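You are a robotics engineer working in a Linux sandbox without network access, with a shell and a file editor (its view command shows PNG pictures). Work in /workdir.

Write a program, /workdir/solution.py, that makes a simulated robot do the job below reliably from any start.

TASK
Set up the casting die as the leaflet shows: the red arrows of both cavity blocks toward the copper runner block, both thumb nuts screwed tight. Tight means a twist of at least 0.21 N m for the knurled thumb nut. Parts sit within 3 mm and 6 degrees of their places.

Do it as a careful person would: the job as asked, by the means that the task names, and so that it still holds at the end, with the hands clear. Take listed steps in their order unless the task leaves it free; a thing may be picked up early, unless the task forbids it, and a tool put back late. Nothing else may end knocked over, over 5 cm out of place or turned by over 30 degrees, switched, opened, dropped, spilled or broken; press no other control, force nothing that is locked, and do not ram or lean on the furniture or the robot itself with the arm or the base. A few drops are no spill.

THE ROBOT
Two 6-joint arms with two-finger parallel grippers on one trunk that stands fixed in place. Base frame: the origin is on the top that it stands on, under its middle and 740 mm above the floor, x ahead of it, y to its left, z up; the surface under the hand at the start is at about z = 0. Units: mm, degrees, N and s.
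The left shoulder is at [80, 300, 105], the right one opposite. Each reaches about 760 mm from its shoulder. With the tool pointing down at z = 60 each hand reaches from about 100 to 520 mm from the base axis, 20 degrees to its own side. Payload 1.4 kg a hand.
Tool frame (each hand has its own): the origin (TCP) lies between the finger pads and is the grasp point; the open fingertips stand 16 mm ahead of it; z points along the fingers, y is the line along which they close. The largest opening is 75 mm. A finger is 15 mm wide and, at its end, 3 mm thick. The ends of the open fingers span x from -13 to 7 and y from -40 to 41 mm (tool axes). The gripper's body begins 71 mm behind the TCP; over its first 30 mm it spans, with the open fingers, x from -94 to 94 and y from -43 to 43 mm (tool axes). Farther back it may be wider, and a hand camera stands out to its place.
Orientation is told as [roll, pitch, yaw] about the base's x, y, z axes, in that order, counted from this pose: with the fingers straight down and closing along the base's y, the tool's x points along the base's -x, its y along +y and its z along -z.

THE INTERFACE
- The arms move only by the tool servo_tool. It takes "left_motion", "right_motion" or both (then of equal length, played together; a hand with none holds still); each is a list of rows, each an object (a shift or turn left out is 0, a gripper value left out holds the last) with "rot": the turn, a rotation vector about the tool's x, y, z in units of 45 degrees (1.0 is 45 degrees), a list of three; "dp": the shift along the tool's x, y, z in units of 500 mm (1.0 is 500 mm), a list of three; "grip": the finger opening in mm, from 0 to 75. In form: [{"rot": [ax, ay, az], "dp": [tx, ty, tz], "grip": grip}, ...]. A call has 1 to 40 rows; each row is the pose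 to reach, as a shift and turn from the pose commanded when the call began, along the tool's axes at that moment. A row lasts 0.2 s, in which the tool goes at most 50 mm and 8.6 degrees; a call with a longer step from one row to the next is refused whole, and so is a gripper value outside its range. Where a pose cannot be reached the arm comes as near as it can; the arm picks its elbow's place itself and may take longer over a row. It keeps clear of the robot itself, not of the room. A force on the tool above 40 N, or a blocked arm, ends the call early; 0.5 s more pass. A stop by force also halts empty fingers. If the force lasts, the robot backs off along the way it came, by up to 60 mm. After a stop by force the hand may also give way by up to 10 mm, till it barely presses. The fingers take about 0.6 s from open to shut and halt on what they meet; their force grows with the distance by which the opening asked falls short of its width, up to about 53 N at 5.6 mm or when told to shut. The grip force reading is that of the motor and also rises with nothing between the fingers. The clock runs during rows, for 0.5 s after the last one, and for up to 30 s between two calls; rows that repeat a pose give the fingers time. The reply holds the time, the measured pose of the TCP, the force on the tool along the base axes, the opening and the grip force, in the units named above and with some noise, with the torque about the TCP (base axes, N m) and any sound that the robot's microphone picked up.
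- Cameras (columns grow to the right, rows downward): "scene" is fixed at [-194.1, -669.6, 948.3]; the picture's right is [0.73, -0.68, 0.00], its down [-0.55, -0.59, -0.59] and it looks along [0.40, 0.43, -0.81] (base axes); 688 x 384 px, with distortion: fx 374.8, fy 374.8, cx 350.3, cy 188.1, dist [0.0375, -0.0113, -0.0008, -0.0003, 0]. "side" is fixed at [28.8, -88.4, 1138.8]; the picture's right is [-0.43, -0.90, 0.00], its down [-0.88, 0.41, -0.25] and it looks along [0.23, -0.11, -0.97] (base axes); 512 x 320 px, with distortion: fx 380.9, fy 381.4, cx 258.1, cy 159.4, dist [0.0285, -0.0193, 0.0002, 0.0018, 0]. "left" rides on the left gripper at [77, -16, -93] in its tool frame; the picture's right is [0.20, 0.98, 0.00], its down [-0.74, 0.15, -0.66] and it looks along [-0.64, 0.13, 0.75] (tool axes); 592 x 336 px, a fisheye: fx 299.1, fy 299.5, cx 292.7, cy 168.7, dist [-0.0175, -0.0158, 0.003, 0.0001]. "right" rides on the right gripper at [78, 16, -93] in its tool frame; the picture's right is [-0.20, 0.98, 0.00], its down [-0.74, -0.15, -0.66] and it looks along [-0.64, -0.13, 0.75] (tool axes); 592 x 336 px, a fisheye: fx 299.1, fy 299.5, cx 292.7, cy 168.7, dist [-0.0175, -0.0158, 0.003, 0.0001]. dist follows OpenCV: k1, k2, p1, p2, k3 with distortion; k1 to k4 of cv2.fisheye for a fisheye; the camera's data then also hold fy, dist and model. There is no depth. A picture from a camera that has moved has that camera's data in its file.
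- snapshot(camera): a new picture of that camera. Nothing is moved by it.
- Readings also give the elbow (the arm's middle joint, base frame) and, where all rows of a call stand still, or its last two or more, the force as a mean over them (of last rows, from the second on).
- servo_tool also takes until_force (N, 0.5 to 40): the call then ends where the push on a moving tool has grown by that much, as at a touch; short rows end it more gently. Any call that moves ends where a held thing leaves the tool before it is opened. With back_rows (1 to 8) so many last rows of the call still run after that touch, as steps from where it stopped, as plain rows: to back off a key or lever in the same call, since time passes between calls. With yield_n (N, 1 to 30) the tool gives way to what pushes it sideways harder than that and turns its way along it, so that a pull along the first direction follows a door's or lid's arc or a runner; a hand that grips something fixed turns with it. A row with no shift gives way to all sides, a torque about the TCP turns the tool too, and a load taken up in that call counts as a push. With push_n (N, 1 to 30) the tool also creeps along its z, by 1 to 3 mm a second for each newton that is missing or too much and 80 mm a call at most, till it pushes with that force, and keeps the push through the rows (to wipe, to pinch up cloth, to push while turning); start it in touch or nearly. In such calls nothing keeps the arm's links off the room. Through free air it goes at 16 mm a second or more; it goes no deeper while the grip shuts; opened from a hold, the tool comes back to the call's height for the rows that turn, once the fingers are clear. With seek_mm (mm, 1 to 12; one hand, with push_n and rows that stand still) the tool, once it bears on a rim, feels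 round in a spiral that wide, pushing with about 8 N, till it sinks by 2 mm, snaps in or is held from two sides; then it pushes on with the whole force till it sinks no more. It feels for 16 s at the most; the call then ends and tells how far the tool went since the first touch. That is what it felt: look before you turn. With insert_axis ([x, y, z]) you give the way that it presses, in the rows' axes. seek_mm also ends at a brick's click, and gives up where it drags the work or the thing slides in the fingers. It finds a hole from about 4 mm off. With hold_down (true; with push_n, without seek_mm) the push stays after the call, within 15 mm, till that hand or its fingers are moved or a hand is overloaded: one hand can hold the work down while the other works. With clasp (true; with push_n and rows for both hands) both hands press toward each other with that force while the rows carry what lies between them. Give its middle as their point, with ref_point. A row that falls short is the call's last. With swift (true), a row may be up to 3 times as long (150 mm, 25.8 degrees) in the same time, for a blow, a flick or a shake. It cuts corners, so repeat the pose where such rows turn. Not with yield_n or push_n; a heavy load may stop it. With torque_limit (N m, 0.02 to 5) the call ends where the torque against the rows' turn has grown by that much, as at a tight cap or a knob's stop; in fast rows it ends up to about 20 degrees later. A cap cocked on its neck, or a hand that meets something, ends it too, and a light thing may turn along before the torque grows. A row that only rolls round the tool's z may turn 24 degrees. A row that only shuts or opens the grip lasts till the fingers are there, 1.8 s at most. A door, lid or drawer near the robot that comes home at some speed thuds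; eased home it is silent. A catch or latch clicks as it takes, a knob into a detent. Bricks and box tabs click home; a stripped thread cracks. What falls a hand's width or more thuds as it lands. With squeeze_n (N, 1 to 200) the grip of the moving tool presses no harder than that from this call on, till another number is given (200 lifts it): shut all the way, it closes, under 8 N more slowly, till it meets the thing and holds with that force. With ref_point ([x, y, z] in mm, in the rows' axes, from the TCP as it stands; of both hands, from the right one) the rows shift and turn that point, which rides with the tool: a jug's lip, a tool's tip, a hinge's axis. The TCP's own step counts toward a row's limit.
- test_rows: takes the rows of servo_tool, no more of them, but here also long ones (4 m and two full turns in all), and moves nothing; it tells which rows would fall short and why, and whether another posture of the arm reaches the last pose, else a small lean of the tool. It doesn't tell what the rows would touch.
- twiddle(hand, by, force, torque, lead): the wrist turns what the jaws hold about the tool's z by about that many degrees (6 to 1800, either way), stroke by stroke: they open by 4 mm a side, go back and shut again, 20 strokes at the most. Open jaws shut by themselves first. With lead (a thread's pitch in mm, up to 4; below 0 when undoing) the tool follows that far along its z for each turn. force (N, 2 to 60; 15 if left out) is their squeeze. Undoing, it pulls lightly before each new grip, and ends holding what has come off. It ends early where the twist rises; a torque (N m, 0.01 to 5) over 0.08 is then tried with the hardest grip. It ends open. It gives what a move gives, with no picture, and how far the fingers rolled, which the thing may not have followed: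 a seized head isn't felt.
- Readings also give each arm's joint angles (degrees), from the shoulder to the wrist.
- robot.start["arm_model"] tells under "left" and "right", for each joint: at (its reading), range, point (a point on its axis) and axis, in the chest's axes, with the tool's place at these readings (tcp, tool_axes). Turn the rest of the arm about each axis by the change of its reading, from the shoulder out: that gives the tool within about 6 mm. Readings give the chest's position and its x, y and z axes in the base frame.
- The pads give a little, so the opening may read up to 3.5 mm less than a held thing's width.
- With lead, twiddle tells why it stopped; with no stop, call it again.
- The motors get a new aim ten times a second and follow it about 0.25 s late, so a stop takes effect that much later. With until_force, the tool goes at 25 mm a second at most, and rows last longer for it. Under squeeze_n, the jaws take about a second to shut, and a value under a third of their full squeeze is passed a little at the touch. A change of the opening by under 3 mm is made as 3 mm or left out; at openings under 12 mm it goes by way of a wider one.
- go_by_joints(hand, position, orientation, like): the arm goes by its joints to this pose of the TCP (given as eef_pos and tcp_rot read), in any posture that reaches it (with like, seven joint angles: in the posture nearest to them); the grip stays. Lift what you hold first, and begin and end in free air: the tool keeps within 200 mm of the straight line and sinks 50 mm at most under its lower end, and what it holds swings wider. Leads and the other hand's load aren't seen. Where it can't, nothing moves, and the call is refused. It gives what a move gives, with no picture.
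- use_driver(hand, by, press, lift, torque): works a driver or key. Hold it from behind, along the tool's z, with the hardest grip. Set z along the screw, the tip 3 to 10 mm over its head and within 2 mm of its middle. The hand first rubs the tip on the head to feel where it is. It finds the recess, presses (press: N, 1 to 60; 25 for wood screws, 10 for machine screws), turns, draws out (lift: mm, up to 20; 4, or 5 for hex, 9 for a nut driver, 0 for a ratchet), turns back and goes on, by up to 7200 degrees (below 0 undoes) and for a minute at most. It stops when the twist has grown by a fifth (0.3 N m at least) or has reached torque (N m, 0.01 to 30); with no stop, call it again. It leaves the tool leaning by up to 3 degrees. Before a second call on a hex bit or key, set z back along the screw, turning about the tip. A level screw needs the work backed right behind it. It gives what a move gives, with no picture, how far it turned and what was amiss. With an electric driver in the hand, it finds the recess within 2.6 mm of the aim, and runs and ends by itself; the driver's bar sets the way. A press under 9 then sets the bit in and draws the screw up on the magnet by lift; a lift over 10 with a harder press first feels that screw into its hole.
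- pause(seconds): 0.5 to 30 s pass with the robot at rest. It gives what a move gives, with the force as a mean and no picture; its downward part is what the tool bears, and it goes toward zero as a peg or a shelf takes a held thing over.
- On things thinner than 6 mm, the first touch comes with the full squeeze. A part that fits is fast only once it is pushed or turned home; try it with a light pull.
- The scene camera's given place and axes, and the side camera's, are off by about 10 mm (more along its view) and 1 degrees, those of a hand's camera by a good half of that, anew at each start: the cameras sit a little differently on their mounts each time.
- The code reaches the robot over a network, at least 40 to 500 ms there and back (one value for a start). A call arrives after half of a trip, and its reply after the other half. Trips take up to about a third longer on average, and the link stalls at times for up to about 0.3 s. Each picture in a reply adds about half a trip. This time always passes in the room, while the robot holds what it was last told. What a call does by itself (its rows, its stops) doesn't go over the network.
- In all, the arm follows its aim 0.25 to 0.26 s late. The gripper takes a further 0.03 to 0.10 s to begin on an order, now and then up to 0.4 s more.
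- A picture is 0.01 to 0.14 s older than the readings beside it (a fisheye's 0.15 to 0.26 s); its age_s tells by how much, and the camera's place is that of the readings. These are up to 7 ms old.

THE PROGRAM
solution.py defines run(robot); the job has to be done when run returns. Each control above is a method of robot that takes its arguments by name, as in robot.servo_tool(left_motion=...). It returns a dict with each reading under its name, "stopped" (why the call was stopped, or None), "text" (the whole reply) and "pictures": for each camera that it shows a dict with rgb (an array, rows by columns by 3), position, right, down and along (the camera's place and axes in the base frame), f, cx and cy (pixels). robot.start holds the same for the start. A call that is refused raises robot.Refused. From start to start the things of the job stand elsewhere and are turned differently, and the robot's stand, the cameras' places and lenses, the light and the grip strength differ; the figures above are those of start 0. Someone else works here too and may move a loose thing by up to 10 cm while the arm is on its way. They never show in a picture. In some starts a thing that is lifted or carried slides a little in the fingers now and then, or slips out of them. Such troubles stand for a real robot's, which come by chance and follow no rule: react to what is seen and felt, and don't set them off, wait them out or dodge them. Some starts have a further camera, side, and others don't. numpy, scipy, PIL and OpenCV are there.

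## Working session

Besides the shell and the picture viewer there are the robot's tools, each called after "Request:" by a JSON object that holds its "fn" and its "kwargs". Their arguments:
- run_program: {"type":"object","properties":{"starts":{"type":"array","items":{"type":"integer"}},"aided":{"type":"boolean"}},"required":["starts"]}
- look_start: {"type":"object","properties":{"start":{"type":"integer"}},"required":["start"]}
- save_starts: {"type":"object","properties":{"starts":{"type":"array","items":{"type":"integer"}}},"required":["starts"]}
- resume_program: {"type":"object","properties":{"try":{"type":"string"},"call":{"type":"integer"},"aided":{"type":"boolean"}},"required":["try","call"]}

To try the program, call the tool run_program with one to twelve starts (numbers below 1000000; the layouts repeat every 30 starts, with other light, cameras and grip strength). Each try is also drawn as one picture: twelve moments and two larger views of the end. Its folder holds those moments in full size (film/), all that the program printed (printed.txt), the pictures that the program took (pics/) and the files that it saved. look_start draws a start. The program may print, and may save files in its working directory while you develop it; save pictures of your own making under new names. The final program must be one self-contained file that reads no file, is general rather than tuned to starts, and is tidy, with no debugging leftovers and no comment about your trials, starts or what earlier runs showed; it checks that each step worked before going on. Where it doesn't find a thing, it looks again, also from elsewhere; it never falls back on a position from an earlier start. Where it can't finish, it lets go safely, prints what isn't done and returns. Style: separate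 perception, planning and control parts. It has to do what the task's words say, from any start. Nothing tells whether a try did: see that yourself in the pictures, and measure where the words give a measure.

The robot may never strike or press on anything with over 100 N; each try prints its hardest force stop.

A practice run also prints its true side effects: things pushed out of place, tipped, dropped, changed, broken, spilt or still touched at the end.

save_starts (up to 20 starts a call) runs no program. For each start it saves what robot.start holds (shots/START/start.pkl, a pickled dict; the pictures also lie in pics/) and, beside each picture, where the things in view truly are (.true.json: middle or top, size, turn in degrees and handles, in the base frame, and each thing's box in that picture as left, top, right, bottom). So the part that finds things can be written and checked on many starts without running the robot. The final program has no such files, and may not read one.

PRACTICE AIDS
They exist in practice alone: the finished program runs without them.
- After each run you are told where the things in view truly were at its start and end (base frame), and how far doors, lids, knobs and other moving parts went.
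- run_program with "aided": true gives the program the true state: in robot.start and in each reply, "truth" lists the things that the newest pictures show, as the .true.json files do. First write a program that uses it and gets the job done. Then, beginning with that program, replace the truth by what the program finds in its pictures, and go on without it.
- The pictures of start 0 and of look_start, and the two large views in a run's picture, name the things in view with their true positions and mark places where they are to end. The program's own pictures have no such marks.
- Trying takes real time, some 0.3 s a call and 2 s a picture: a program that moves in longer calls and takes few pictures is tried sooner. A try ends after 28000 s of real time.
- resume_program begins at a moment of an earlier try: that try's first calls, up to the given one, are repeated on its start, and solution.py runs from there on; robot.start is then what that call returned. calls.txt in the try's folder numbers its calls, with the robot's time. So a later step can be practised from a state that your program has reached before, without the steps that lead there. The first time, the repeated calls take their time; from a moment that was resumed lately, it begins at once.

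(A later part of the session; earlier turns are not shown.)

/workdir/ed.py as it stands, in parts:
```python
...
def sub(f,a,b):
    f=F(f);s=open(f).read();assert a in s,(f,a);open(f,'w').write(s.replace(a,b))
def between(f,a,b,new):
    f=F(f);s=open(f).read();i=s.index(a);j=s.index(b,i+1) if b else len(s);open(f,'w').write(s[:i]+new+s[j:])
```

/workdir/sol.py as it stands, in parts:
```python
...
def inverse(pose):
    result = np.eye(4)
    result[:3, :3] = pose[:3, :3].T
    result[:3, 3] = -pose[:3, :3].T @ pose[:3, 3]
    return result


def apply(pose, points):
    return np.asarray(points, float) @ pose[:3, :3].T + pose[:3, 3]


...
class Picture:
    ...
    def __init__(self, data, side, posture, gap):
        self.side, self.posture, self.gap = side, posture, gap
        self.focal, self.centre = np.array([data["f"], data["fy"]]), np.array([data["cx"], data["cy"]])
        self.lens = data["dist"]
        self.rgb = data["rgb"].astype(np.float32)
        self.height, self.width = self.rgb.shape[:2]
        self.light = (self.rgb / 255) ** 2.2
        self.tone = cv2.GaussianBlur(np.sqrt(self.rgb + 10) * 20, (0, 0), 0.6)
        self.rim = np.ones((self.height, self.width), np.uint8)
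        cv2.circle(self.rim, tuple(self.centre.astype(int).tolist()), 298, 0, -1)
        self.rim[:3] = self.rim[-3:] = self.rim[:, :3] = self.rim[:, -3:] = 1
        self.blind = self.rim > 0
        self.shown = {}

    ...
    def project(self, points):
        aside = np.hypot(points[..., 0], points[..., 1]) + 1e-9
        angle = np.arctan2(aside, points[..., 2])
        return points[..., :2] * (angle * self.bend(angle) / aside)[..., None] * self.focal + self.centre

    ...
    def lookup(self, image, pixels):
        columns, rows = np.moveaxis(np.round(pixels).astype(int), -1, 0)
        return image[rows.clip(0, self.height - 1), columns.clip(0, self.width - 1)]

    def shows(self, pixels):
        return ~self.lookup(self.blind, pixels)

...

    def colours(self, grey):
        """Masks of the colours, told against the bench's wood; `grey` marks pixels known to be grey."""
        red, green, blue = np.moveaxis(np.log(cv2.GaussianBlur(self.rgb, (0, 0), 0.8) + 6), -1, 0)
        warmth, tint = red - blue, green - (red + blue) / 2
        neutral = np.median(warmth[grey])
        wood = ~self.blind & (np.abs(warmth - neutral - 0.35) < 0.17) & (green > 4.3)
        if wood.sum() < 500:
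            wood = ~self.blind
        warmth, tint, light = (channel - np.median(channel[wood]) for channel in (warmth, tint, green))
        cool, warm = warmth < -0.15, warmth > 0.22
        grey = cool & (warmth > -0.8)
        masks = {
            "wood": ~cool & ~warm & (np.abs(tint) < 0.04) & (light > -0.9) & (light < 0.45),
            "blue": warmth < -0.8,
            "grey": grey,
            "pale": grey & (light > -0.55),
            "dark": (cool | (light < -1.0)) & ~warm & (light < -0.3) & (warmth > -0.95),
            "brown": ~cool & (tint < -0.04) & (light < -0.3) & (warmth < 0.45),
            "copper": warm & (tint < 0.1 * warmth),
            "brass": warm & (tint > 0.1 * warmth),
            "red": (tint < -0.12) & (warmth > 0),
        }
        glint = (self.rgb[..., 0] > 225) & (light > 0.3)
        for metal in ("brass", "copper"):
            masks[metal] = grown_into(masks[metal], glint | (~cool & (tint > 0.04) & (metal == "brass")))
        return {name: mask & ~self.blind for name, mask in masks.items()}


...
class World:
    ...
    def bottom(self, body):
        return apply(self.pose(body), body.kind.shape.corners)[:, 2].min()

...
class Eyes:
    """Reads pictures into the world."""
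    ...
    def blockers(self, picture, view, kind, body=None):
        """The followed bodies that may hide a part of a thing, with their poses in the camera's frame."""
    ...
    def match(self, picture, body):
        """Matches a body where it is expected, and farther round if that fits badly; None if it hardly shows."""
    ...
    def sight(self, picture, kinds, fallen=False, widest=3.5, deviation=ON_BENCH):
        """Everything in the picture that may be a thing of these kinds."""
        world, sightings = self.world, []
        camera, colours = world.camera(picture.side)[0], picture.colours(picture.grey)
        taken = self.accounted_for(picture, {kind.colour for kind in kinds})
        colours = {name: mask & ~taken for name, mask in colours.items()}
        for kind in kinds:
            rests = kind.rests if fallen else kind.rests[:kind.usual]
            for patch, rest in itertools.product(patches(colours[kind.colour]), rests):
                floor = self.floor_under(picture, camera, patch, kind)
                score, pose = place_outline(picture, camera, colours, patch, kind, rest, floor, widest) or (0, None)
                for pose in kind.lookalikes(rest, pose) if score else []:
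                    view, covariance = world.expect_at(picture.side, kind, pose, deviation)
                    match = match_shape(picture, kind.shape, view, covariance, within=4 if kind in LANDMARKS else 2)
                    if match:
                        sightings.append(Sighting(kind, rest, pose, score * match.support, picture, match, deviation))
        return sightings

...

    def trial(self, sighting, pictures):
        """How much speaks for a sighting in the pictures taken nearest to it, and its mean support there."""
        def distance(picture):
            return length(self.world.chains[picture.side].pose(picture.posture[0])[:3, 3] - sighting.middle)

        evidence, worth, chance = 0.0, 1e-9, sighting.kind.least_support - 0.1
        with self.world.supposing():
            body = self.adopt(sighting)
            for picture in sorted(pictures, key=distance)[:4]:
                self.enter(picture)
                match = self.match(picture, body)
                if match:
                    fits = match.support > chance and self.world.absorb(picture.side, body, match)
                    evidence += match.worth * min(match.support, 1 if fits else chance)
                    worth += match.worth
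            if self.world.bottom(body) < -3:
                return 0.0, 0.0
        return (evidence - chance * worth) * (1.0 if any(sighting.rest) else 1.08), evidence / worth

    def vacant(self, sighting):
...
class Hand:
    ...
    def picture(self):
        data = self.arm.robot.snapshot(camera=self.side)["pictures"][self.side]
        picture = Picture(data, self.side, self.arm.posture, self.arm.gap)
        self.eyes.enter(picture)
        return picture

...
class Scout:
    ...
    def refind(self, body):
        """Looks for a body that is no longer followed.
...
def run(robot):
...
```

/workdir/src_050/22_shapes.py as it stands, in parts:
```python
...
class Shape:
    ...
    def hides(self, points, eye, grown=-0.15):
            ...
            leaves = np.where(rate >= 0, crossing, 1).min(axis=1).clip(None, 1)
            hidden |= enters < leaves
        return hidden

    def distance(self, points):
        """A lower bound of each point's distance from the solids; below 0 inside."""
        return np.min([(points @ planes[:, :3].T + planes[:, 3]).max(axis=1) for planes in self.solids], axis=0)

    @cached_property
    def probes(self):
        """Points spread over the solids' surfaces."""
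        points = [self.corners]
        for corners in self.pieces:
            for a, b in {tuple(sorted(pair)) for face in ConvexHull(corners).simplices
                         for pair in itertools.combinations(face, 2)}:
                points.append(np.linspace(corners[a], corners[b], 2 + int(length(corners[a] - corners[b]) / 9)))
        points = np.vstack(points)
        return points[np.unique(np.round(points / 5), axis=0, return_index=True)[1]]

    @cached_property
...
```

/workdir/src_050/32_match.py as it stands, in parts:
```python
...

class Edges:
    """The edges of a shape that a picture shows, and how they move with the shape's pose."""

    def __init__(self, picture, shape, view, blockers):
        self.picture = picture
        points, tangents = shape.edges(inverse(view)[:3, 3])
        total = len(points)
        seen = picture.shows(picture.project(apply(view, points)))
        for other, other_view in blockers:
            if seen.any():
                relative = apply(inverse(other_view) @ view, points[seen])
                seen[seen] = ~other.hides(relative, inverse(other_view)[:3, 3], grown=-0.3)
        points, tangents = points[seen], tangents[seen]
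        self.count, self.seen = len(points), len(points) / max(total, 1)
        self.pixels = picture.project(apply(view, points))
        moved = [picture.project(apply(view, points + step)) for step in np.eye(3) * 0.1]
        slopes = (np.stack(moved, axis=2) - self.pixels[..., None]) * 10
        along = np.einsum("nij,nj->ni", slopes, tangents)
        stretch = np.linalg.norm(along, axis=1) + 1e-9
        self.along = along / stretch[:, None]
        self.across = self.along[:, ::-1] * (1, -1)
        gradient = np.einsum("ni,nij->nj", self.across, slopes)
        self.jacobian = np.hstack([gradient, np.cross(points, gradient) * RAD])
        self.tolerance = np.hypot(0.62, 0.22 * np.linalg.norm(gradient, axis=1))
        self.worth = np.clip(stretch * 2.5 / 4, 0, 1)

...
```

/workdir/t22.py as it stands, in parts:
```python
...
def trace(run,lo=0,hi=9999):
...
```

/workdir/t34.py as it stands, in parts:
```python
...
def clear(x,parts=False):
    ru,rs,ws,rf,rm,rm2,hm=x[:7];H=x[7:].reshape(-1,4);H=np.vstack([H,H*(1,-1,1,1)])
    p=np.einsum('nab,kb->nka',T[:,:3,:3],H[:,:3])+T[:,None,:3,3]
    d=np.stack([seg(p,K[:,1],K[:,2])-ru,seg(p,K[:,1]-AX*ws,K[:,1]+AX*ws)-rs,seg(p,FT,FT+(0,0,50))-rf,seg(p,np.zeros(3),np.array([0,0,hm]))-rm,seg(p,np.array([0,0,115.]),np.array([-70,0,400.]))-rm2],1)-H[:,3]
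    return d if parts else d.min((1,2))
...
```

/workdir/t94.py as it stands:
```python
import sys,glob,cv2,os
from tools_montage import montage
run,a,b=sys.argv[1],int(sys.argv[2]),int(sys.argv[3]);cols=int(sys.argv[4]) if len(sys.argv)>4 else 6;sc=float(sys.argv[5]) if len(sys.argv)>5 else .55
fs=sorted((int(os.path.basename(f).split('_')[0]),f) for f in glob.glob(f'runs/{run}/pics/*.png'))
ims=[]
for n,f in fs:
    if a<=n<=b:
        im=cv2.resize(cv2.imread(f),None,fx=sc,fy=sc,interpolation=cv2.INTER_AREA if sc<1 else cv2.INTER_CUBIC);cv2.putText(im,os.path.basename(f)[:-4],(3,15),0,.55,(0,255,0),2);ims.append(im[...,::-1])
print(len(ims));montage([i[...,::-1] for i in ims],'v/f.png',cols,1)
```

View /workdir/v/f.png

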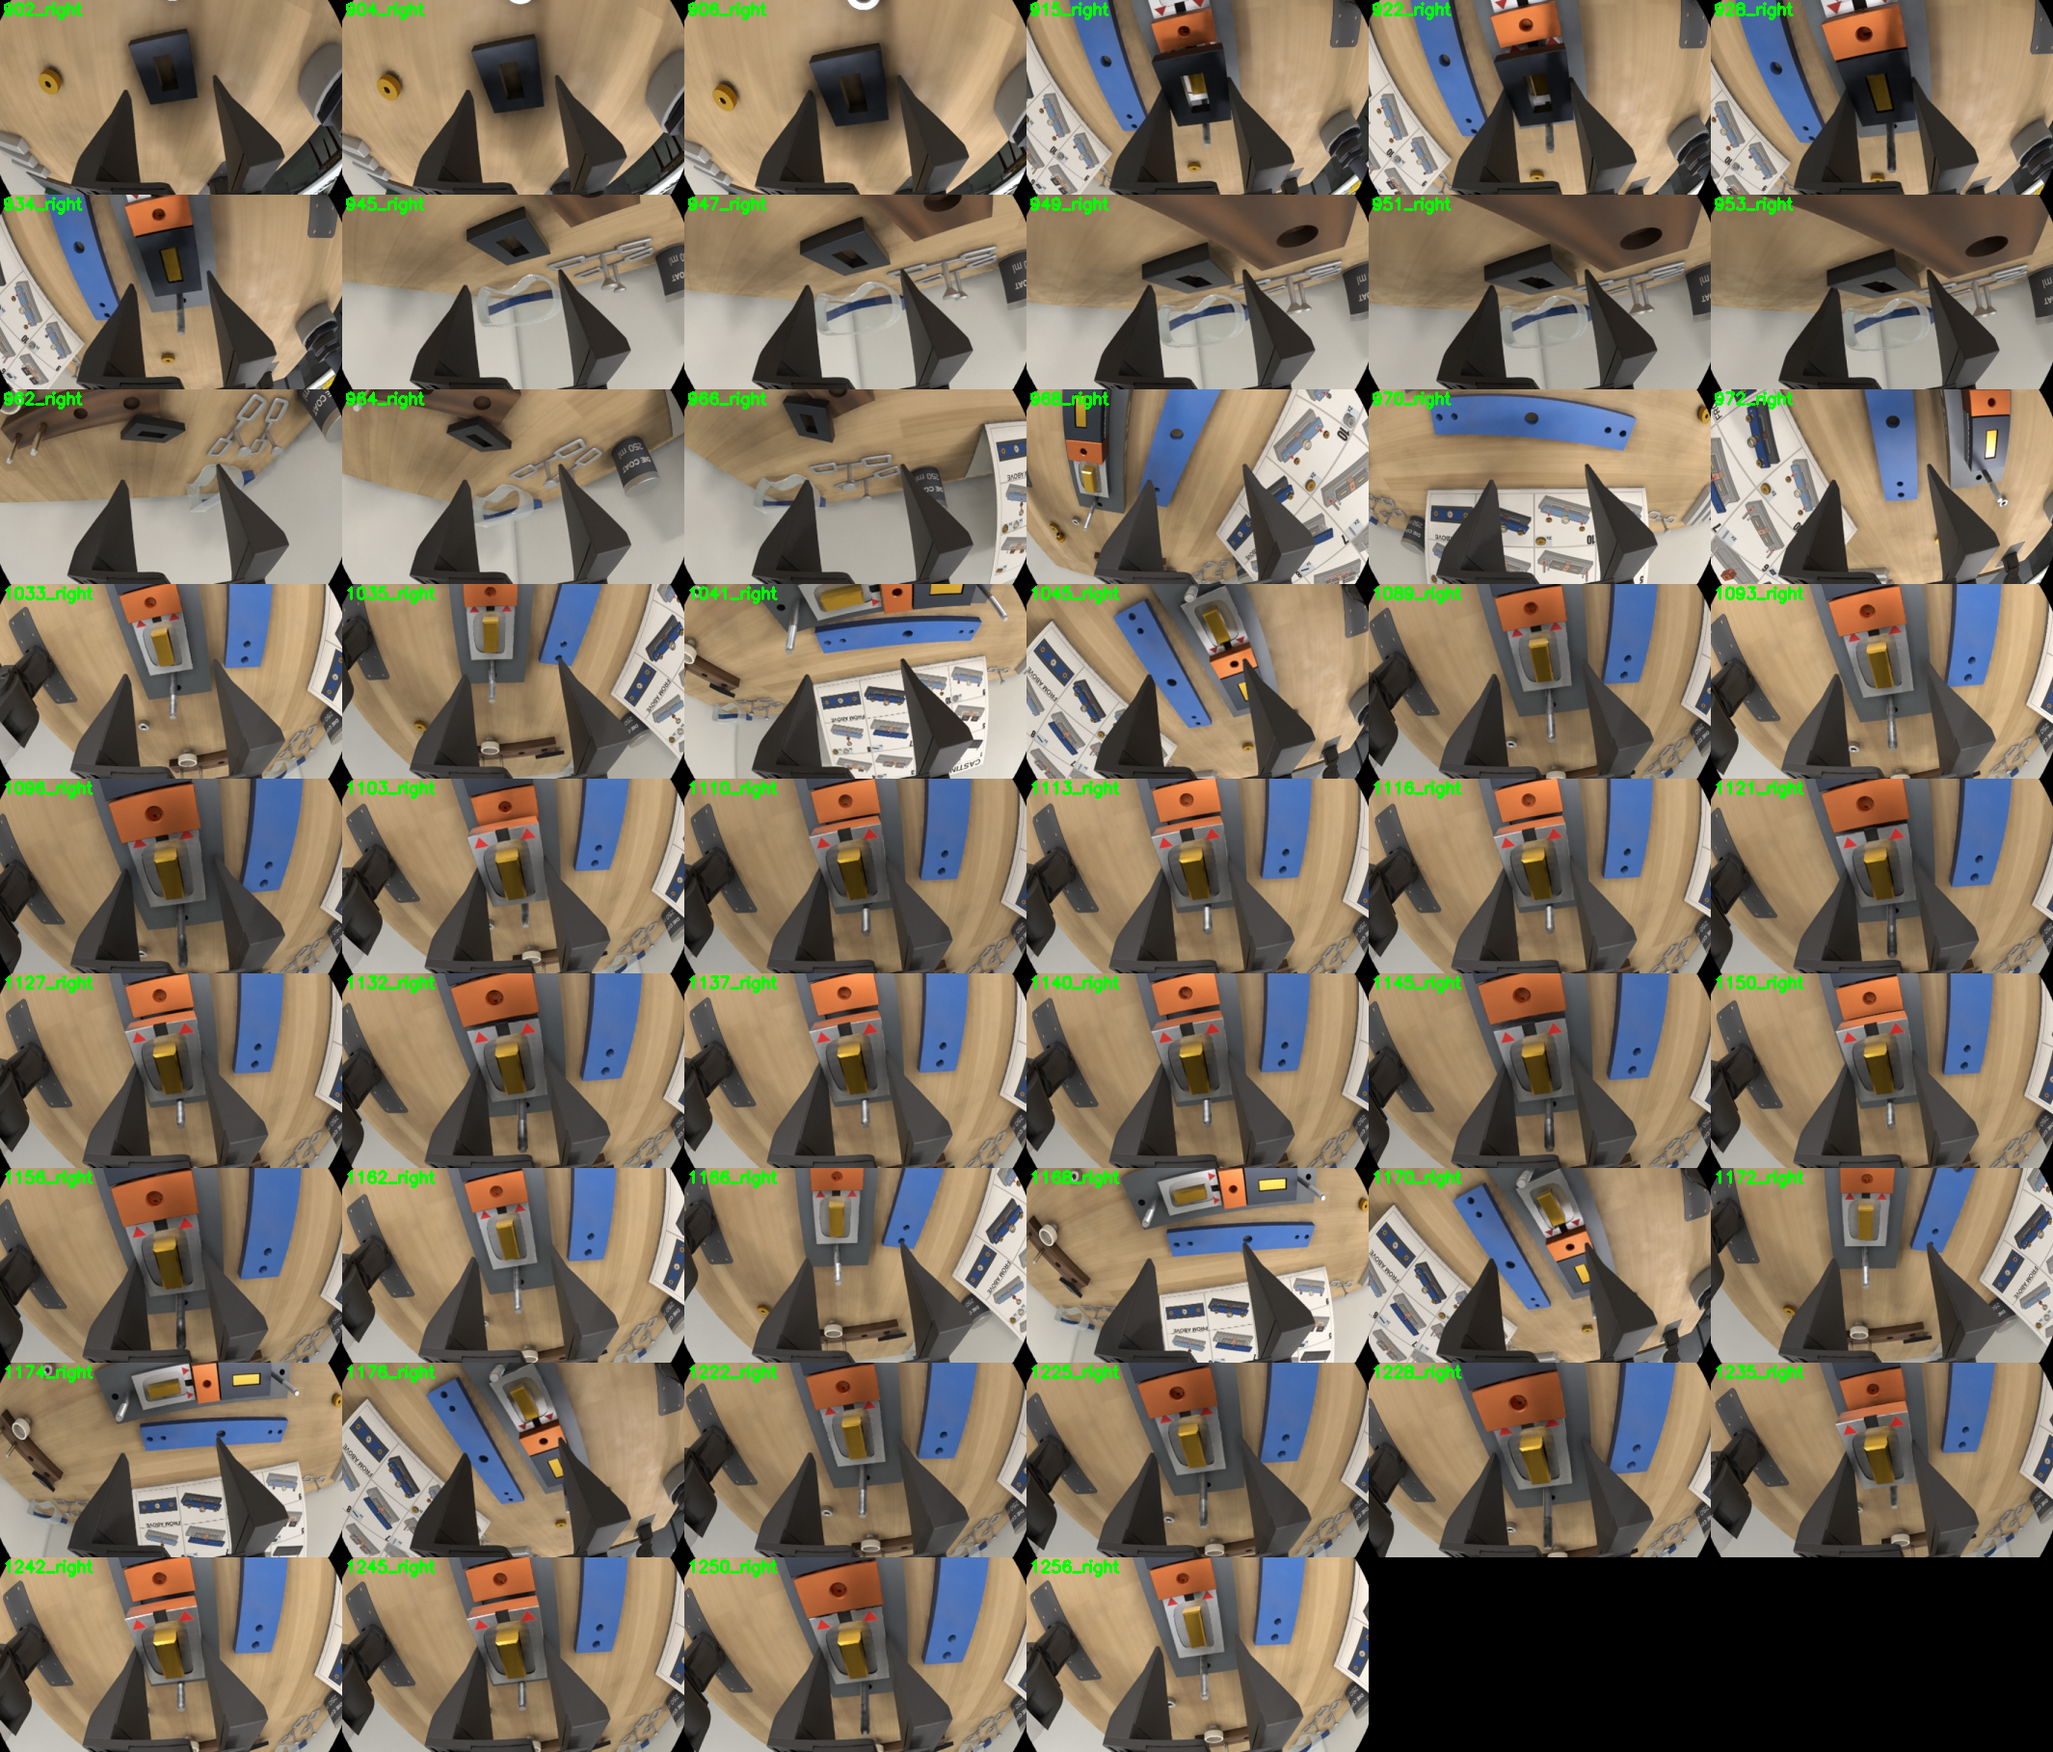

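```bash
cd /workdir; cat src/36_finder.py; sed -n 1,40p src/34_world.py; cat runs/050_start1004/pics/962_right.json | head -c 900
```

```text
# ======================================================================================
# Perception: finding things that are not followed yet
# ======================================================================================


@dataclass
class Sighting:
    kind: Kind
    rest: tuple
    pose: np.ndarray
    score: float
    picture: Picture
    match: Match
    deviation: np.ndarray
    in_seat: bool = False

    @property
    def middle(self):
        return apply(self.pose, self.kind.middle)

    def resembles(self, other):
        return (self.rest == other.rest and length(self.middle - other.middle) < 5
                and self.pose[:3, 2] @ other.pose[:3, 2] > 0.9)


def on_level(camera, rays, z):
    """Where rays given in the camera's frame meet a level plane."""
    rays = rays @ camera[:3, :3].T
    return camera[:2, 3] + rays[..., :2] * ((z - camera[2, 3]) / np.minimum(rays[..., 2], -0.05))[..., None]


def patches(mask, least=25):
    """The outlines of a mask's connected patches."""
    mask = cv2.morphologyEx(mask.astype(np.uint8), cv2.MORPH_CLOSE, np.ones((3, 3)))
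    contours, _ = cv2.findContours(cv2.morphologyEx(mask, cv2.MORPH_OPEN, np.ones((2, 2))),
                                   cv2.RETR_EXTERNAL, cv2.CHAIN_APPROX_NONE)
    return [contour for contour in contours if cv2.contourArea(contour) >= least]


def shadow_of(kind, pose, eye, level):
    """The outline that a thing throws on a level plane as seen from `eye`."""
    corners = apply(pose, kind.shape.corners[kind.shape.corners[:, 2] <= kind.size[2] + 0.1])
    points = eye[:2] + (corners[:, :2] - eye[:2]) * ((level - eye[2]) / (corners[:, 2:] - eye[2]))
    return cv2.convexHull(points.astype(np.float32))[:, 0]


def colour_fit(picture, kind, view, twists, mask):
    """For each twist of a big thing, how well its top lies on its colour and the bench round it beside that."""
    half = np.array(kind.size) / 2
    grid = np.array(list(itertools.product(np.linspace(-1, 1, 7), (-1, 1), (0,))))
    ends = np.array([(-1, 0, 0), (1, 0, 0)])
    inside = np.vstack([grid, ends]) * (half - 7) + (0, 0, kind.size[2])
    points = np.vstack([inside, np.vstack([grid, ends]) * (half + 8 + kind.size[2])])
    moved = points + twists[:, None, :3] + np.cross(twists[:, None, 3:] * RAD, points)
    verdicts = np.where(picture.blind, 0, np.where(mask, 1, -1)).astype(np.int8)
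    verdicts = picture.lookup(verdicts, picture.project(apply(view, moved)))
    return verdicts[:, :len(inside)].mean(axis=1) - np.maximum(verdicts[:, len(inside):], 0).mean(axis=1)


def place_outline(picture, camera, colours, patch, kind, rest, floor, widest):
    """Slides and turns a thing's outline over a patch of its colour: the best pose and its score, or None.

    The patch may be up to `widest` times as large as the outline.
    """
    eye, level = camera[:3, 3], apply(kind.resting(rest, 0, 0, 0, floor), kind.middle)[2]
    border = on_level(camera, picture.rays(patch[:, 0]), level)
    middle = (border.min(axis=0) + border.max(axis=0)) / 2
    area = cv2.contourArea(shadow_of(kind, kind.resting(rest, *middle, 0, floor), eye, level))
    share = cv2.contourArea(border.astype(np.float32)) / area
    if length(middle - eye[:2]) > 2.2 * (eye[2] - level) or not 0.3 < share < widest:
        return None

    cell = area ** 0.5 / 18
    reach = int((length(kind.size) * 0.5 + kind.size[2] * 0.6) / cell) + 4
    low, high = border.min(axis=0) - reach * cell, border.max(axis=0) + reach * cell
    grid = np.stack(np.meshgrid(*(np.arange(a, b, cell) for a, b in zip(low, high)), [level]), axis=-1)[:, :, 0]
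    pixels = picture.project(apply(inverse(camera), grid))
    filled = cv2.drawContours(colours[kind.colour].astype(np.uint8), [patch], 0, 1, -1) > 0
    cases = [filled, colours["wood"], picture.blind]
    inside = picture.sample(np.select(cases, [1, -1, 0], -0.2).astype(np.float32), pixels)
    outside = picture.sample(np.select(cases, [-1, 1, 0], 0.5).astype(np.float32), pixels)

    yaws = np.arange(0, 360 if kind.round else 180, 4 if kind in LANDMARKS else 12)
    if kind.round and rest[0] % 180 == 0:
        yaws = yaws[:1]
    best = (0.0, None)
    for yaw in yaws:
        outline = (shadow_of(kind, kind.resting(rest, *middle, yaw, floor), eye, level) - middle) / cell + reach
        core = np.zeros((2 * reach + 1,) * 2, np.float32)
        cv2.fillConvexPoly(core, (outline * 16 + 0.5).astype(np.int32), 1, shift=4)
        ring = cv2.dilate(core, np.ones((7, 7))) - core
        scores = (cv2.matchTemplate(inside, core / core.sum(), cv2.TM_CCORR)
                  + cv2.matchTemplate(outside, ring / max(ring.sum(), 1), cv2.TM_CCORR)) / 2
        _, score, _, place = cv2.minMaxLoc(scores)
        if score > best[0]:
            best = (score, kind.resting(rest, *(low + (np.array(place) + reach) * cell), yaw, floor))
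    return best if best[0] > 0.4 else None
# ======================================================================================
# Perception: the filter
# ======================================================================================

SIDES = ("left", "right")
FRICTION_LAG = np.array([0.35, 0.95, 1.0, 0.6, 0.65, 0.6])

# What keeps an arm's true pose from its readings: (mean, standard deviation) of six numbers each.
ARM_ERRORS = {
    "offset": (0, [1.7, 0.7, 0.7, 2.8, 2, 2.8]),
    "base": ([0, 0, -1, 0, -0.9, 0], [2, 2, 3, 0.4, 0.5, 0.7]),
    "mount": (0, [3.5, 3.5, 8, 0.4, 0.4, 0.4]),
    "backlash": ([-0.13, -0.02, 0, -0.03, -0.16, -0.25], [0.04, 0.02, 0.02, 0.04, 0.05, 0.08]),
    "sag": ([0, 0.8, 0.5, 4, 4, 4], [0.01, 0.5, 0.5, 2, 2, 2]),
    "play": (0, [0.06, 0.03, 0.03, 0.07, 0.09, 0.13]),
}
MODEL_DOUBT = np.diag(np.square([0.15, 0.15, 0.2, 0.2, 0.2, 0.1]))
ON_BENCH = np.array([10, 10, 0.1, 0.1, 0.1, 6])
ASLANT = np.array([10, 10, 6, 10, 10, 6])
CAUGHT = np.array([3, 3, 3, 6, 6, 3])
SLID = np.array([4.0, 0.4, 4.0, 1.5, 10.0, 1.5])
IN_STAND = np.array([0.7, 0.7, 0.3, 1.2, 1.2, 0.1])
IN_SEAT = np.array([0.5, 0.5, 0.25, 0.3, 0.3, 0.5])
SEATED = np.array([2, 2, 1.5, 3, 3, 8])    # how far off its seat a part may be seen


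def opposite(side):
    return SIDES[side == "left"]


def doubt_about(kind, pose, deviation, axes=None):
    """The covariance of a pose that may shift along and turn about given axes through the thing's middle."""
    frame = np.eye(4) if axes is None else axes.copy()
    frame[:3, 3] = apply(pose, kind.middle)
    spread = adjoint(inverse(pose) @ frame) * deviation
    return spread @ spread.T


class Body:
    """A thing whose pose is followed. It rests on the bench (no parent), on a body or in a hand (a side)."""
{"position": [420.6, -521.9, 181.4], "right": [0.9842, 0.1499, 0.0943], "down": [-0.0119, -0.4751, 0.8798], "along": [0.1767, -0.8671, -0.4658], "f": 299.1, "cx": 292.7, "cy": 168.7, "fy": 299.5, "dist": [-0.0175, -0.0158, 0.003, 0.0001], "model": "fisheye", "age_s": 0.187}
```

```bash
cd /workdir; python3 t94.py 050_start1004 953 968 3 1.2; sed -n 40,258p src/34_world.py
```

```text
5
    """A thing whose pose is followed. It rests on the bench (no parent), on a body or in a hand (a side)."""

    def __init__(self, kind, slot):
        self.kind, self.slot = kind, slot
        self.parent, self.origin = None, np.eye(4)
        self.fitted = False
        self.handled = False     # once it has been, it may have toppled
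        self.arrow_votes = 0
        self.trust = 1.0         # grows when it was missed in vain at a place; then less support will do


class World:
    """A Kalman filter over the errors of both arms and the poses of all bodies."""

    def __init__(self, chains, mounts):
        self.chains, self.mounts = chains, mounts
        self.mean, self.covariance = np.zeros(0), np.zeros((0, 0))
        self.errors = {side: {name: self.allot(*prior) for name, prior in ARM_ERRORS.items()} for side in SIDES}
        self.trunk = trunk_shape([chain.foot for chain in chains.values()])
        self.postures = {}
        self.bodies, self.steps = [], leaflet()
        self.fingers = {side: Body(None, self.allot(0, 0.3)) for side in SIDES}
        for side, fingers in self.fingers.items():
            fingers.parent = side

    def allot(self, mean, deviation):
        slot = slice(len(self.mean), len(self.mean) + 6)
        self.mean, self.covariance = np.pad(self.mean, (0, 6)), np.pad(self.covariance, (0, 6))
        self.reset(slot, mean, np.diag(np.ones(6) * np.square(deviation)))
        return slot

    def reset(self, slot, mean, covariance):
        self.mean[slot] = mean
        self.covariance[slot] = self.covariance[:, slot] = 0
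        self.covariance[slot, slot] = covariance

    def add(self, kind, pose, parent=None, deviation=ON_BENCH):
        body = Body(kind, self.allot(0, 1))
        self.bodies.append(body)
        self.put(body, pose, parent, deviation)
        return body

    def put(self, body, pose, parent=None, deviation=ON_BENCH, axes=None):
        """Starts a body afresh at a pose in the base frame; `deviation` is along the base's axes or `axes`."""
        body.parent, body.origin = parent, inverse(self.frame(parent)[0]) @ pose
        self.reset(body.slot, 0, doubt_about(body.kind, pose, deviation, axes))

    @contextlib.contextmanager
    def supposing(self):
        """What is learnt in here is forgotten afterwards."""
        kept = self.mean.copy(), self.covariance.copy(), dict(self.postures), list(self.bodies)
        yield
        self.mean, self.covariance, self.postures, self.bodies = kept

    def shake(self, body, deviation):
        """Allows that a body has moved a little."""
        self.covariance[body.slot, body.slot] += doubt_about(body.kind, self.pose(body), deviation)

    def flip(self, body):
        """Turns a body's frame half round about its z."""
        change = np.eye(len(self.mean))
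        change[body.slot, body.slot] = adjoint(turn(z=180))
        body.origin = body.origin @ turn(z=180)
        self.mean, self.covariance = change @ self.mean, change @ self.covariance @ change.T

    def of_kind(self, kind):
        return [body for body in self.bodies if body.kind is kind]

    def missing(self, kinds):
        return [kind for kind in kinds if len(self.of_kind(kind)) < kind.count]

    @property
    def die(self):
        return next(iter(self.of_kind(BOLSTER)), None)

    @property
    def free_seats(self):
        """The seats that are to be filled next."""
        steps = ([seat for seat in seats if not seat.body] for seats in self.steps if self.die)
        return next(filter(None, steps), [])

    def goal_of(self, seat):
        return self.pose(self.die) @ seat.pose

    def fit(self, body, seat, height=0.0):
        """From now on the body counts as a piece of the die."""
        self.put(body, self.goal_of(seat) @ shift(z=height), self.die, IN_SEAT)
        seat.body, body.fitted = body, True

    def sits_in(self, body, seat):
        offsets = [to_twist(inverse(self.goal_of(seat)) @ self.pose(body) @ spin) for spin in body.kind.spins]
        return np.any(np.all(np.abs(offsets) < SEATED, axis=1))

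    def lose(self, body):
        """Stops following a body; its origin keeps where it was last."""
        self.put(body, self.pose(body))
        self.bodies.remove(body)

    def set_posture(self, side, joints, lag):
        """Tells where an arm is now. The play in its joints is partly kept over a short move."""
        if side in self.postures:
            kept = np.exp(-np.abs(joints - self.postures[side][0]) / 1.5)
            slot, scale = self.errors[side]["play"], np.ones(len(self.mean))
            scale[slot] = kept
            self.mean *= scale
            self.covariance *= np.outer(scale, scale)
            self.covariance[slot, slot] += np.diag((1 - kept ** 2) * np.square(ARM_ERRORS["play"][1]))
        self.postures[side] = (np.array(joints), np.clip(lag / FRICTION_LAG, -1, 1))

    def true_forward(self, side, joints, lag=0.0):
        """The tool's true pose at these readings, and the twists of the joints."""
        return self.tool_at(side, joints, lag)[:2]

    def solve(self, side, target, seed=None, margin=3.0):
        """The readings at which the tool truly is at `target`, or None."""
        chain = self.chains[side]
        if seed is None:
            seed = chain.solve(target, margin=-12) if chain.radius(target[:3, 3]) < 720 else None
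        return None if seed is None else chain.solve(target, seed, partial(self.true_forward, side), margin)

    def tool_at(self, side, joints, lag):
        chain, errors = self.chains[side], {name: self.mean[slot] for name, slot in self.errors[side].items()}
        pose, twists = chain.forward(joints)
        x, y, _ = apply(pose, (-30, 0, -90))
        levers = -(twists[2] / RAD + twists[3] * y - twists[4] * x) / 1000
        pose, twists = chain.forward(joints + errors["offset"] + errors["backlash"] * lag + errors["sag"] * levers
                                     + errors["play"])
        base = shift(*chain.foot) @ from_twist(errors["base"]) @ shift(*-chain.foot)
        return base @ pose, adjoint(base) @ twists, levers

    def frame(self, owner):
        """The pose of the bench, a hand or a body, and its twists for a change of each number in the filter."""
        slopes = np.zeros((6, len(self.mean)))
        if owner is None:
            return np.eye(4), slopes
        if owner in SIDES:
            (joints, lag), slots = self.postures[owner], self.errors[owner]
            pose, twists, levers = self.tool_at(owner, joints, lag)
            slopes[:, slots["offset"]] = slopes[:, slots["play"]] = twists
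            slopes[:, slots["backlash"]], slopes[:, slots["sag"]] = twists * lag, twists * levers
            slopes[:, slots["base"]] = adjoint(shift(*self.chains[owner].foot))
            return pose, slopes
        pose, slopes = self.frame(owner.parent)
        return self.chained(pose @ owner.origin, slopes, owner.slot)

    def chained(self, pose, slopes, slot):
        moved = pose @ from_twist(self.mean[slot])
        pivot = pose.copy()
        pivot[:3, 3] = moved[:3, 3]
        slopes[:, slot] = adjoint(pivot)
        return moved, slopes

    def pose(self, owner):
        return self.frame(owner)[0]

    def middle(self, body):
        return apply(self.pose(body), body.kind.middle)

    def bottom(self, body):
        return apply(self.pose(body), body.kind.shape.corners)[:, 2].min()

    def camera(self, side):
        pose, slopes = self.frame(side)
        return self.chained(pose @ self.mounts[side], slopes, self.errors[side]["mount"])

    def view(self, side, body):
        """A body's pose in a camera's frame, and its slopes in the body's own frame."""
        (camera, camera_slopes), (pose, slopes) = self.camera(side), self.frame(body)
        return inverse(camera) @ pose, adjoint(inverse(pose)) @ (slopes - camera_slopes)

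    def leeway(self, side, body):
        """What may put a body well off where a camera expects it: it slid in the hand, or the joints played."""
        more = np.zeros_like(self.covariance)
        if body.parent == side and body.kind:
            more[body.slot, body.slot] = doubt_about(body.kind, self.pose(body), SLID, self.pose(side))
        else:
            slot = self.errors[side]["play"]
            more[slot, slot] = np.diag(np.square(ARM_ERRORS["play"][1])) * 49
        return more

    def expect(self, side, body, leeway=0.0):
        """A body's pose in a camera's frame and its covariance, with a share of the leeway."""
        view, slopes = self.view(side, body)
        return view, slopes @ (self.covariance + leeway ** 2 * self.leeway(side, body)) @ slopes.T

    def expect_at(self, side, kind, pose, deviation):
        """Like `expect`, for a thing that is not followed yet."""
        camera, slopes = self.camera(side)
        slopes = adjoint(inverse(pose)) @ slopes
        return inverse(camera) @ pose, slopes @ self.covariance @ slopes.T + doubt_about(kind, pose, deviation)

    def make_room_for(self, side, body, match):
        """Allows as much of the leeway as a match needs; False if even all of it can't explain the match."""
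        for share in (0, 0.3, 0.6, 1):
            view, covariance = self.expect(side, body, share)
            urge = match.pull + match.information @ to_twist(inverse(view) @ match.view)
            spread = match.information + match.information @ (covariance + MODEL_DOUBT) @ match.information
            if urge @ np.linalg.solve(spread + 1e-3 * np.eye(6), urge) < (16 if share < 1 else 30):
                self.covariance += share ** 2 * self.leeway(side, body)
                return True
        return False

    def absorb(self, side, body, match):
        """Takes a match in, as an iterated Kalman step, unless it is too surprising."""
        if not self.make_room_for(side, body, match):
            return False
        before = self.mean.copy()
        for _ in range(3):
            view, slopes = self.view(side, body)
            shared = self.covariance @ slopes.T
            gain = shared @ np.linalg.inv(np.eye(6) + match.information @ slopes @ shared)
            misfit = to_twist(inverse(match.view) @ view) + slopes @ (before - self.mean)
            self.mean = before + gain @ (match.pull - match.information @ misfit)
        self.covariance -= gain @ match.information @ shared.T
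        self.covariance = (self.covariance + self.covariance.T) / 2
        return True

    def loosen(self, factor):
        """Forgets some of what was learnt, so that new pictures count for more."""
```

View /workdir/v/f.png

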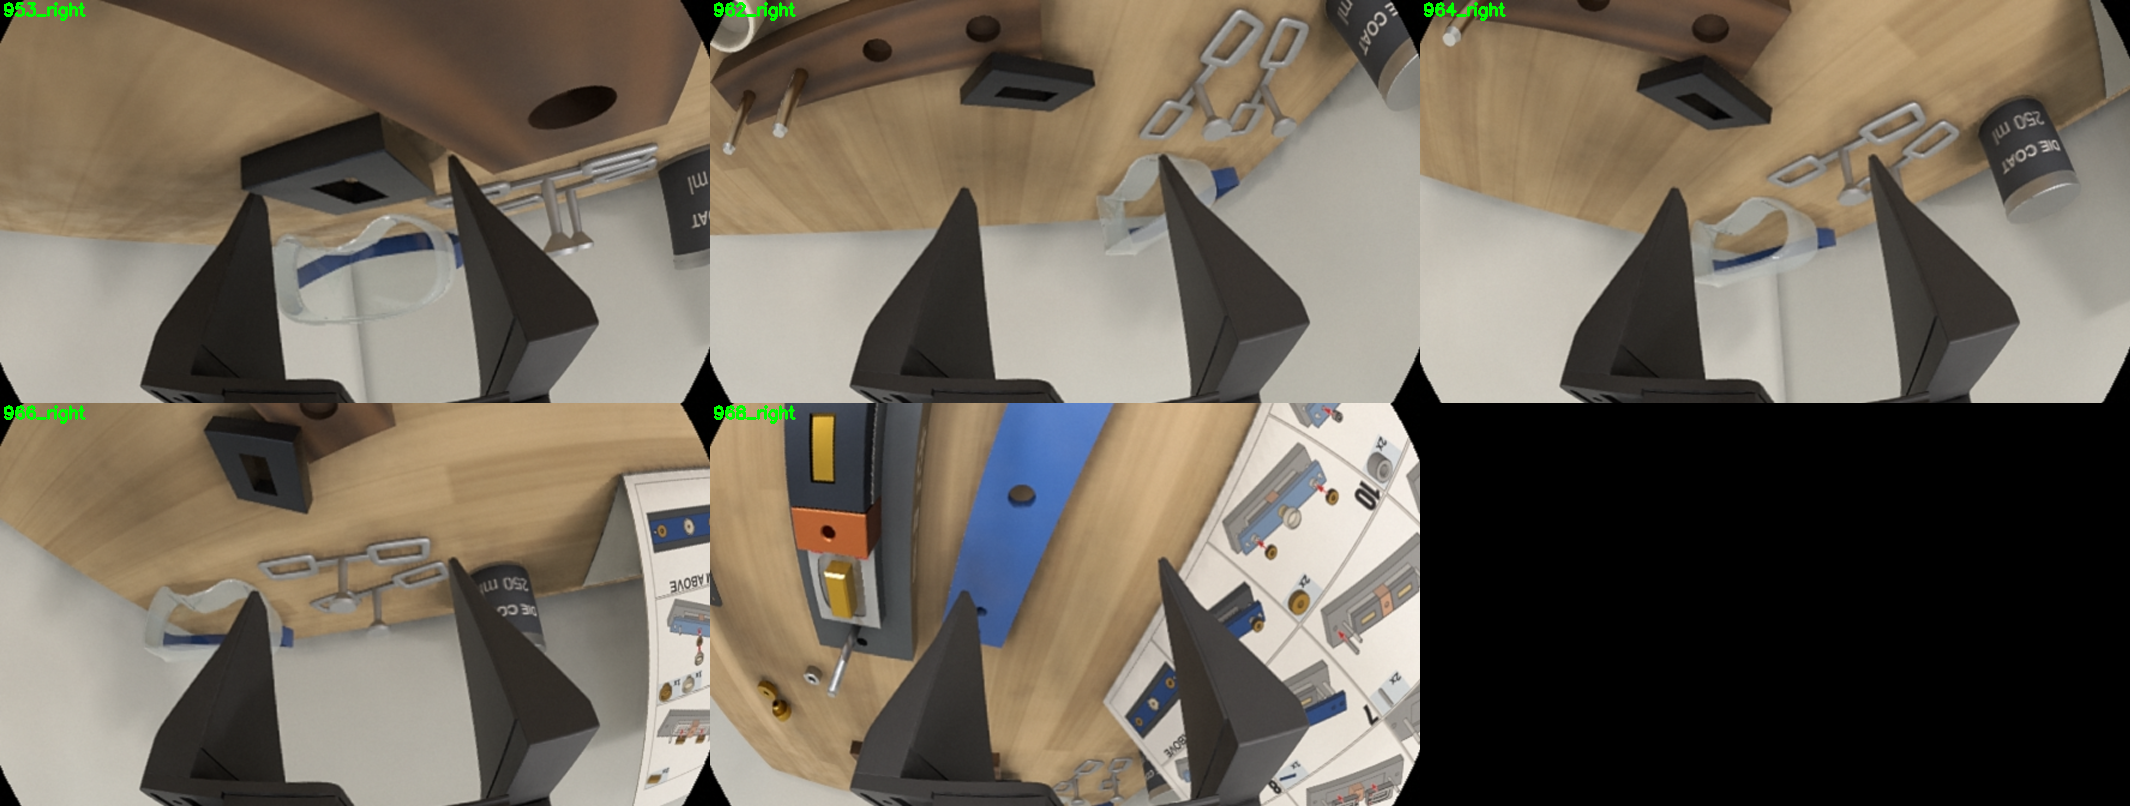

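```bash
cd /workdir; export OMP_NUM_THREADS=1; sed -n 75,112p src/22_shapes.py; cat > e1.py <<'E'
from ed import *
sub('32','''class Edges:
''','''def unhidden(picture, points, view, blockers):
    """Which points of a thing neither the fingers nor the blockers hide."""
    seen = picture.shows(picture.project(apply(view, points)))
    for other, other_view in blockers:
        if seen.any():
            relative = apply(inverse(other_view) @ view, points[seen])
            seen[seen] = ~other.hides(relative, inverse(other_view)[:3, 3], grown=-0.3)
    return seen


class Edges:
''')
between('32',"        total = len(points)\n","        self.pixels = picture.project(apply(view, points))","""        seen = unhidden(picture, points, view, blockers)
        points, tangents = points[seen], tangents[seen]
        self.count, self.seen = len(points), len(points) / max(len(seen), 1)
""")
sub('30',"""    def colours(self, grey):
        \"\"\"Masks of the colours, told against the bench's wood; `grey` marks pixels known to be grey.\"\"\"
""","""    @cached_property
    def colours(self):
        \"\"\"Masks of the colours, told against the bench's wood and the grey of the fingers.\"\"\"
""")
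sub('30',"np.median(warmth[grey])","np.median(warmth[self.grey])")
sub('30',"""        self.blind = self.rim > 0
""","""        self.blind, self.grey = self.rim > 0, np.zeros(self.rim.shape, bool)
""")
sub('38',"""    def trial(self, sighting, pictures):""","""    def coloured(self, picture, body):
        \"\"\"For each point of a body that is in sight, whether the picture has the body's colour there.\"\"\"
        kind, view = body.kind, self.world.view(picture.side, body)[0]
        points = kind.shape.probes[unhidden(picture, kind.shape.probes, view, self.blockers(picture, view, kind, body))]
        return picture.lookup(picture.colours[kind.colour], picture.project(apply(view, points)))

    def trial(self, sighting, pictures):""")
sub('38',"""        evidence, worth, chance = 0.0, 1e-9, sighting.kind.least_support - 0.1
""","""        evidence, worth, chance, coloured = 0.0, 1e-9, sighting.kind.least_support - 0.1, []
""")
sub('38',"""                    worth += match.worth
            if self.world.bottom(body) < -3:
""","""                    worth += match.worth
                    coloured.extend(self.coloured(picture, body))
            sighting.col = np.mean(coloured) if coloured else 0
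            if self.world.bottom(body) < -3:
""")
E
python3 e1.py; sed -i 's/\.colours(picture\.grey)/.colours/' src/*.py; grep -n "colours(" src/*.py; sed -n 28,45p src/32_match.py | head -0; python3 build.py; cat > t95.py <<'E'
from dev.replay import *
import re
np.set_printoptions(precision=0,suppress=True,linewidth=220)
out=[]
tr=Eyes.trial
def g(s,si,p):
    r=tr(s,si,p);out.append((r[0],r[1],si.col,si.middle,si.in_seat));return r
Eyes.trial=g
def one(f):
    d=os.path.dirname(f);n=int(f.split('ck_r')[-1][:-4]);run=os.path.basename(d)
    L=[l for l in open(d+'/trace.txt') if ' READ ' in l and int(l.split()[0])>n][:2]
    if not L: return None
    stop=int(L[0].split()[0])
    try: r,(job,body)=at(run,f'r{n}')
    except Exception as e: return None
    r.stop=stop;known=list(job.world.bodies);body.handled=True;body.trust=1;out.clear()
    try: job.scout.refind(body)
    except End: pass
    except AssertionError as e: return None
    new=[b for b in job.world.bodies if b not in known]
    if not out: return None
    b=max(out,key=lambda o:o[0])
    return f'{body.kind.name[:12]:12} {run[:3]}_{run[9:]} {n} {bool(new)} ev {b[0]:.0f} su {b[1]:.2f} col {b[2]:.2f} {b[3]} {"seat"*b[4]}'
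if __name__=='__main__':
    from multiprocessing import Pool
    fs=sorted(f for p in sys.argv[1:] for f in glob.glob(f'/workdir/runs/{p}*/ck_r*.pkl'))
    R=sorted(filter(None,Pool(2).imap(one,fs)))
    import collections;D=collections.defaultdict(list)
    for l in R: D[l[:12]].append(l.split('col ')[1][:4]+('s' if 'seat' in l else '')+('' if 'True' in l else '!'))
    for k in D: print(k,sorted(D[k]))
    for l in R:
        if float(l.split('col ')[1][:4])<0.6: print(l)
E
time python3 t95.py 047 048 049_start19 049_start200
```

```text
            points.append(np.column_stack([x + radius * cos, y + radius * sin, z]))
            tangents.append(np.column_stack([slope * cos, slope * sin, np.ones(len(z))]))
        points, tangents = np.vstack(points), np.vstack(tangents)
        seen = ~self.hides(points, eye)
        return points[seen], tangents[seen]

    def hides(self, points, eye, grown=-0.15):
        hidden = np.zeros(len(points), bool)
        for planes in self.solids:
            outside = points @ planes[:, :3].T + planes[:, 3] - grown
            rate = (eye - points) @ planes[:, :3].T
            crossing = -outside / np.where(np.abs(rate) < 1e-9, 1e-9, rate)
            enters = np.where(rate < 0, crossing, 0).max(axis=1).clip(0)
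            leaves = np.where(rate >= 0, crossing, 1).min(axis=1).clip(None, 1)
            hidden |= enters < leaves
        return hidden

    def distance(self, points):
        """A lower bound of each point's distance from the solids; below 0 inside."""
        return np.min([(points @ planes[:, :3].T + planes[:, 3]).max(axis=1) for planes in self.solids], axis=0)

    @cached_property
    def probes(self):
        """Points spread over the solids' surfaces."""
        points = [self.corners]
        for corners in self.pieces:
            for a, b in {tuple(sorted(pair)) for face in ConvexHull(corners).simplices
                         for pair in itertools.combinations(face, 2)}:
                points.append(np.linspace(corners[a], corners[b], 2 + int(length(corners[a] - corners[b]) / 9)))
        points = np.vstack(points)
        return points[np.unique(np.round(points / 5), axis=0, return_index=True)[1]]

    @cached_property
    def bounds(self):
        return self.corners.min(axis=0), self.corners.max(axis=0)

    def nearest(self, points, limit):
        """The least distance of these points from the solids, or `limit` if that is less."""
src/30_picture.py:66:    def colours(self):
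cavity block ['0.72', '0.74', '0.74', '0.78', '0.79', '0.81s', '0.83', '0.83', '0.84', '0.84', '0.86', '0.88', '0.88s', '0.94s']
clamp plate  ['0.77s']
copper runne ['0.77', '0.80', '0.92']
cover block  ['0.50', '0.72', '0.74', '0.76', '0.81', '0.82', '0.85', '0.87s', '0.91s', '0.91s']
guide pillar ['0.51s', '0.75', '0.77']
pouring cone ['0.70s', '0.73s']
slot core    ['0.68', '0.71', '0.77s', '0.86', '0.90', '0.91', '0.94', '0.94']
sprue bush   ['0.90', '0.91', '0.92', '0.93', '0.95', '0.96', '0.96', '0.97', '0.97', '0.99']
thick washer ['0.44', '0.48', '0.55', '0.56', '0.62', '0.65', '0.70', '0.74']
thumb nut    ['0.78s', '0.94', '0.94', '0.97', '0.98', '0.98']
cover block  048_155 1221 True ev 135 su 0.73 col 0.50 [ 90. -15.   6.] 
guide pillar 048_163 1279 True ev 42 su 0.57 col 0.51 [289.  20.  37.] seat
thick washer 048_153 2277 True ev 52 su 0.61 col 0.55 [301. -80.  66.] 
thick washer 048_154 2123 True ev 44 su 0.56 col 0.48 [ 290. -259.   66.] 
thick washer 048_155 1869 True ev 63 su 0.71 col 0.56 [377.   4.   6.] 
thick washer 048_167 2038 True ev 50 su 0.59 col 0.44 [284. -64.  66.] 
real	2m15.803s
user	4m24.144s
sys	0m1.522s
```

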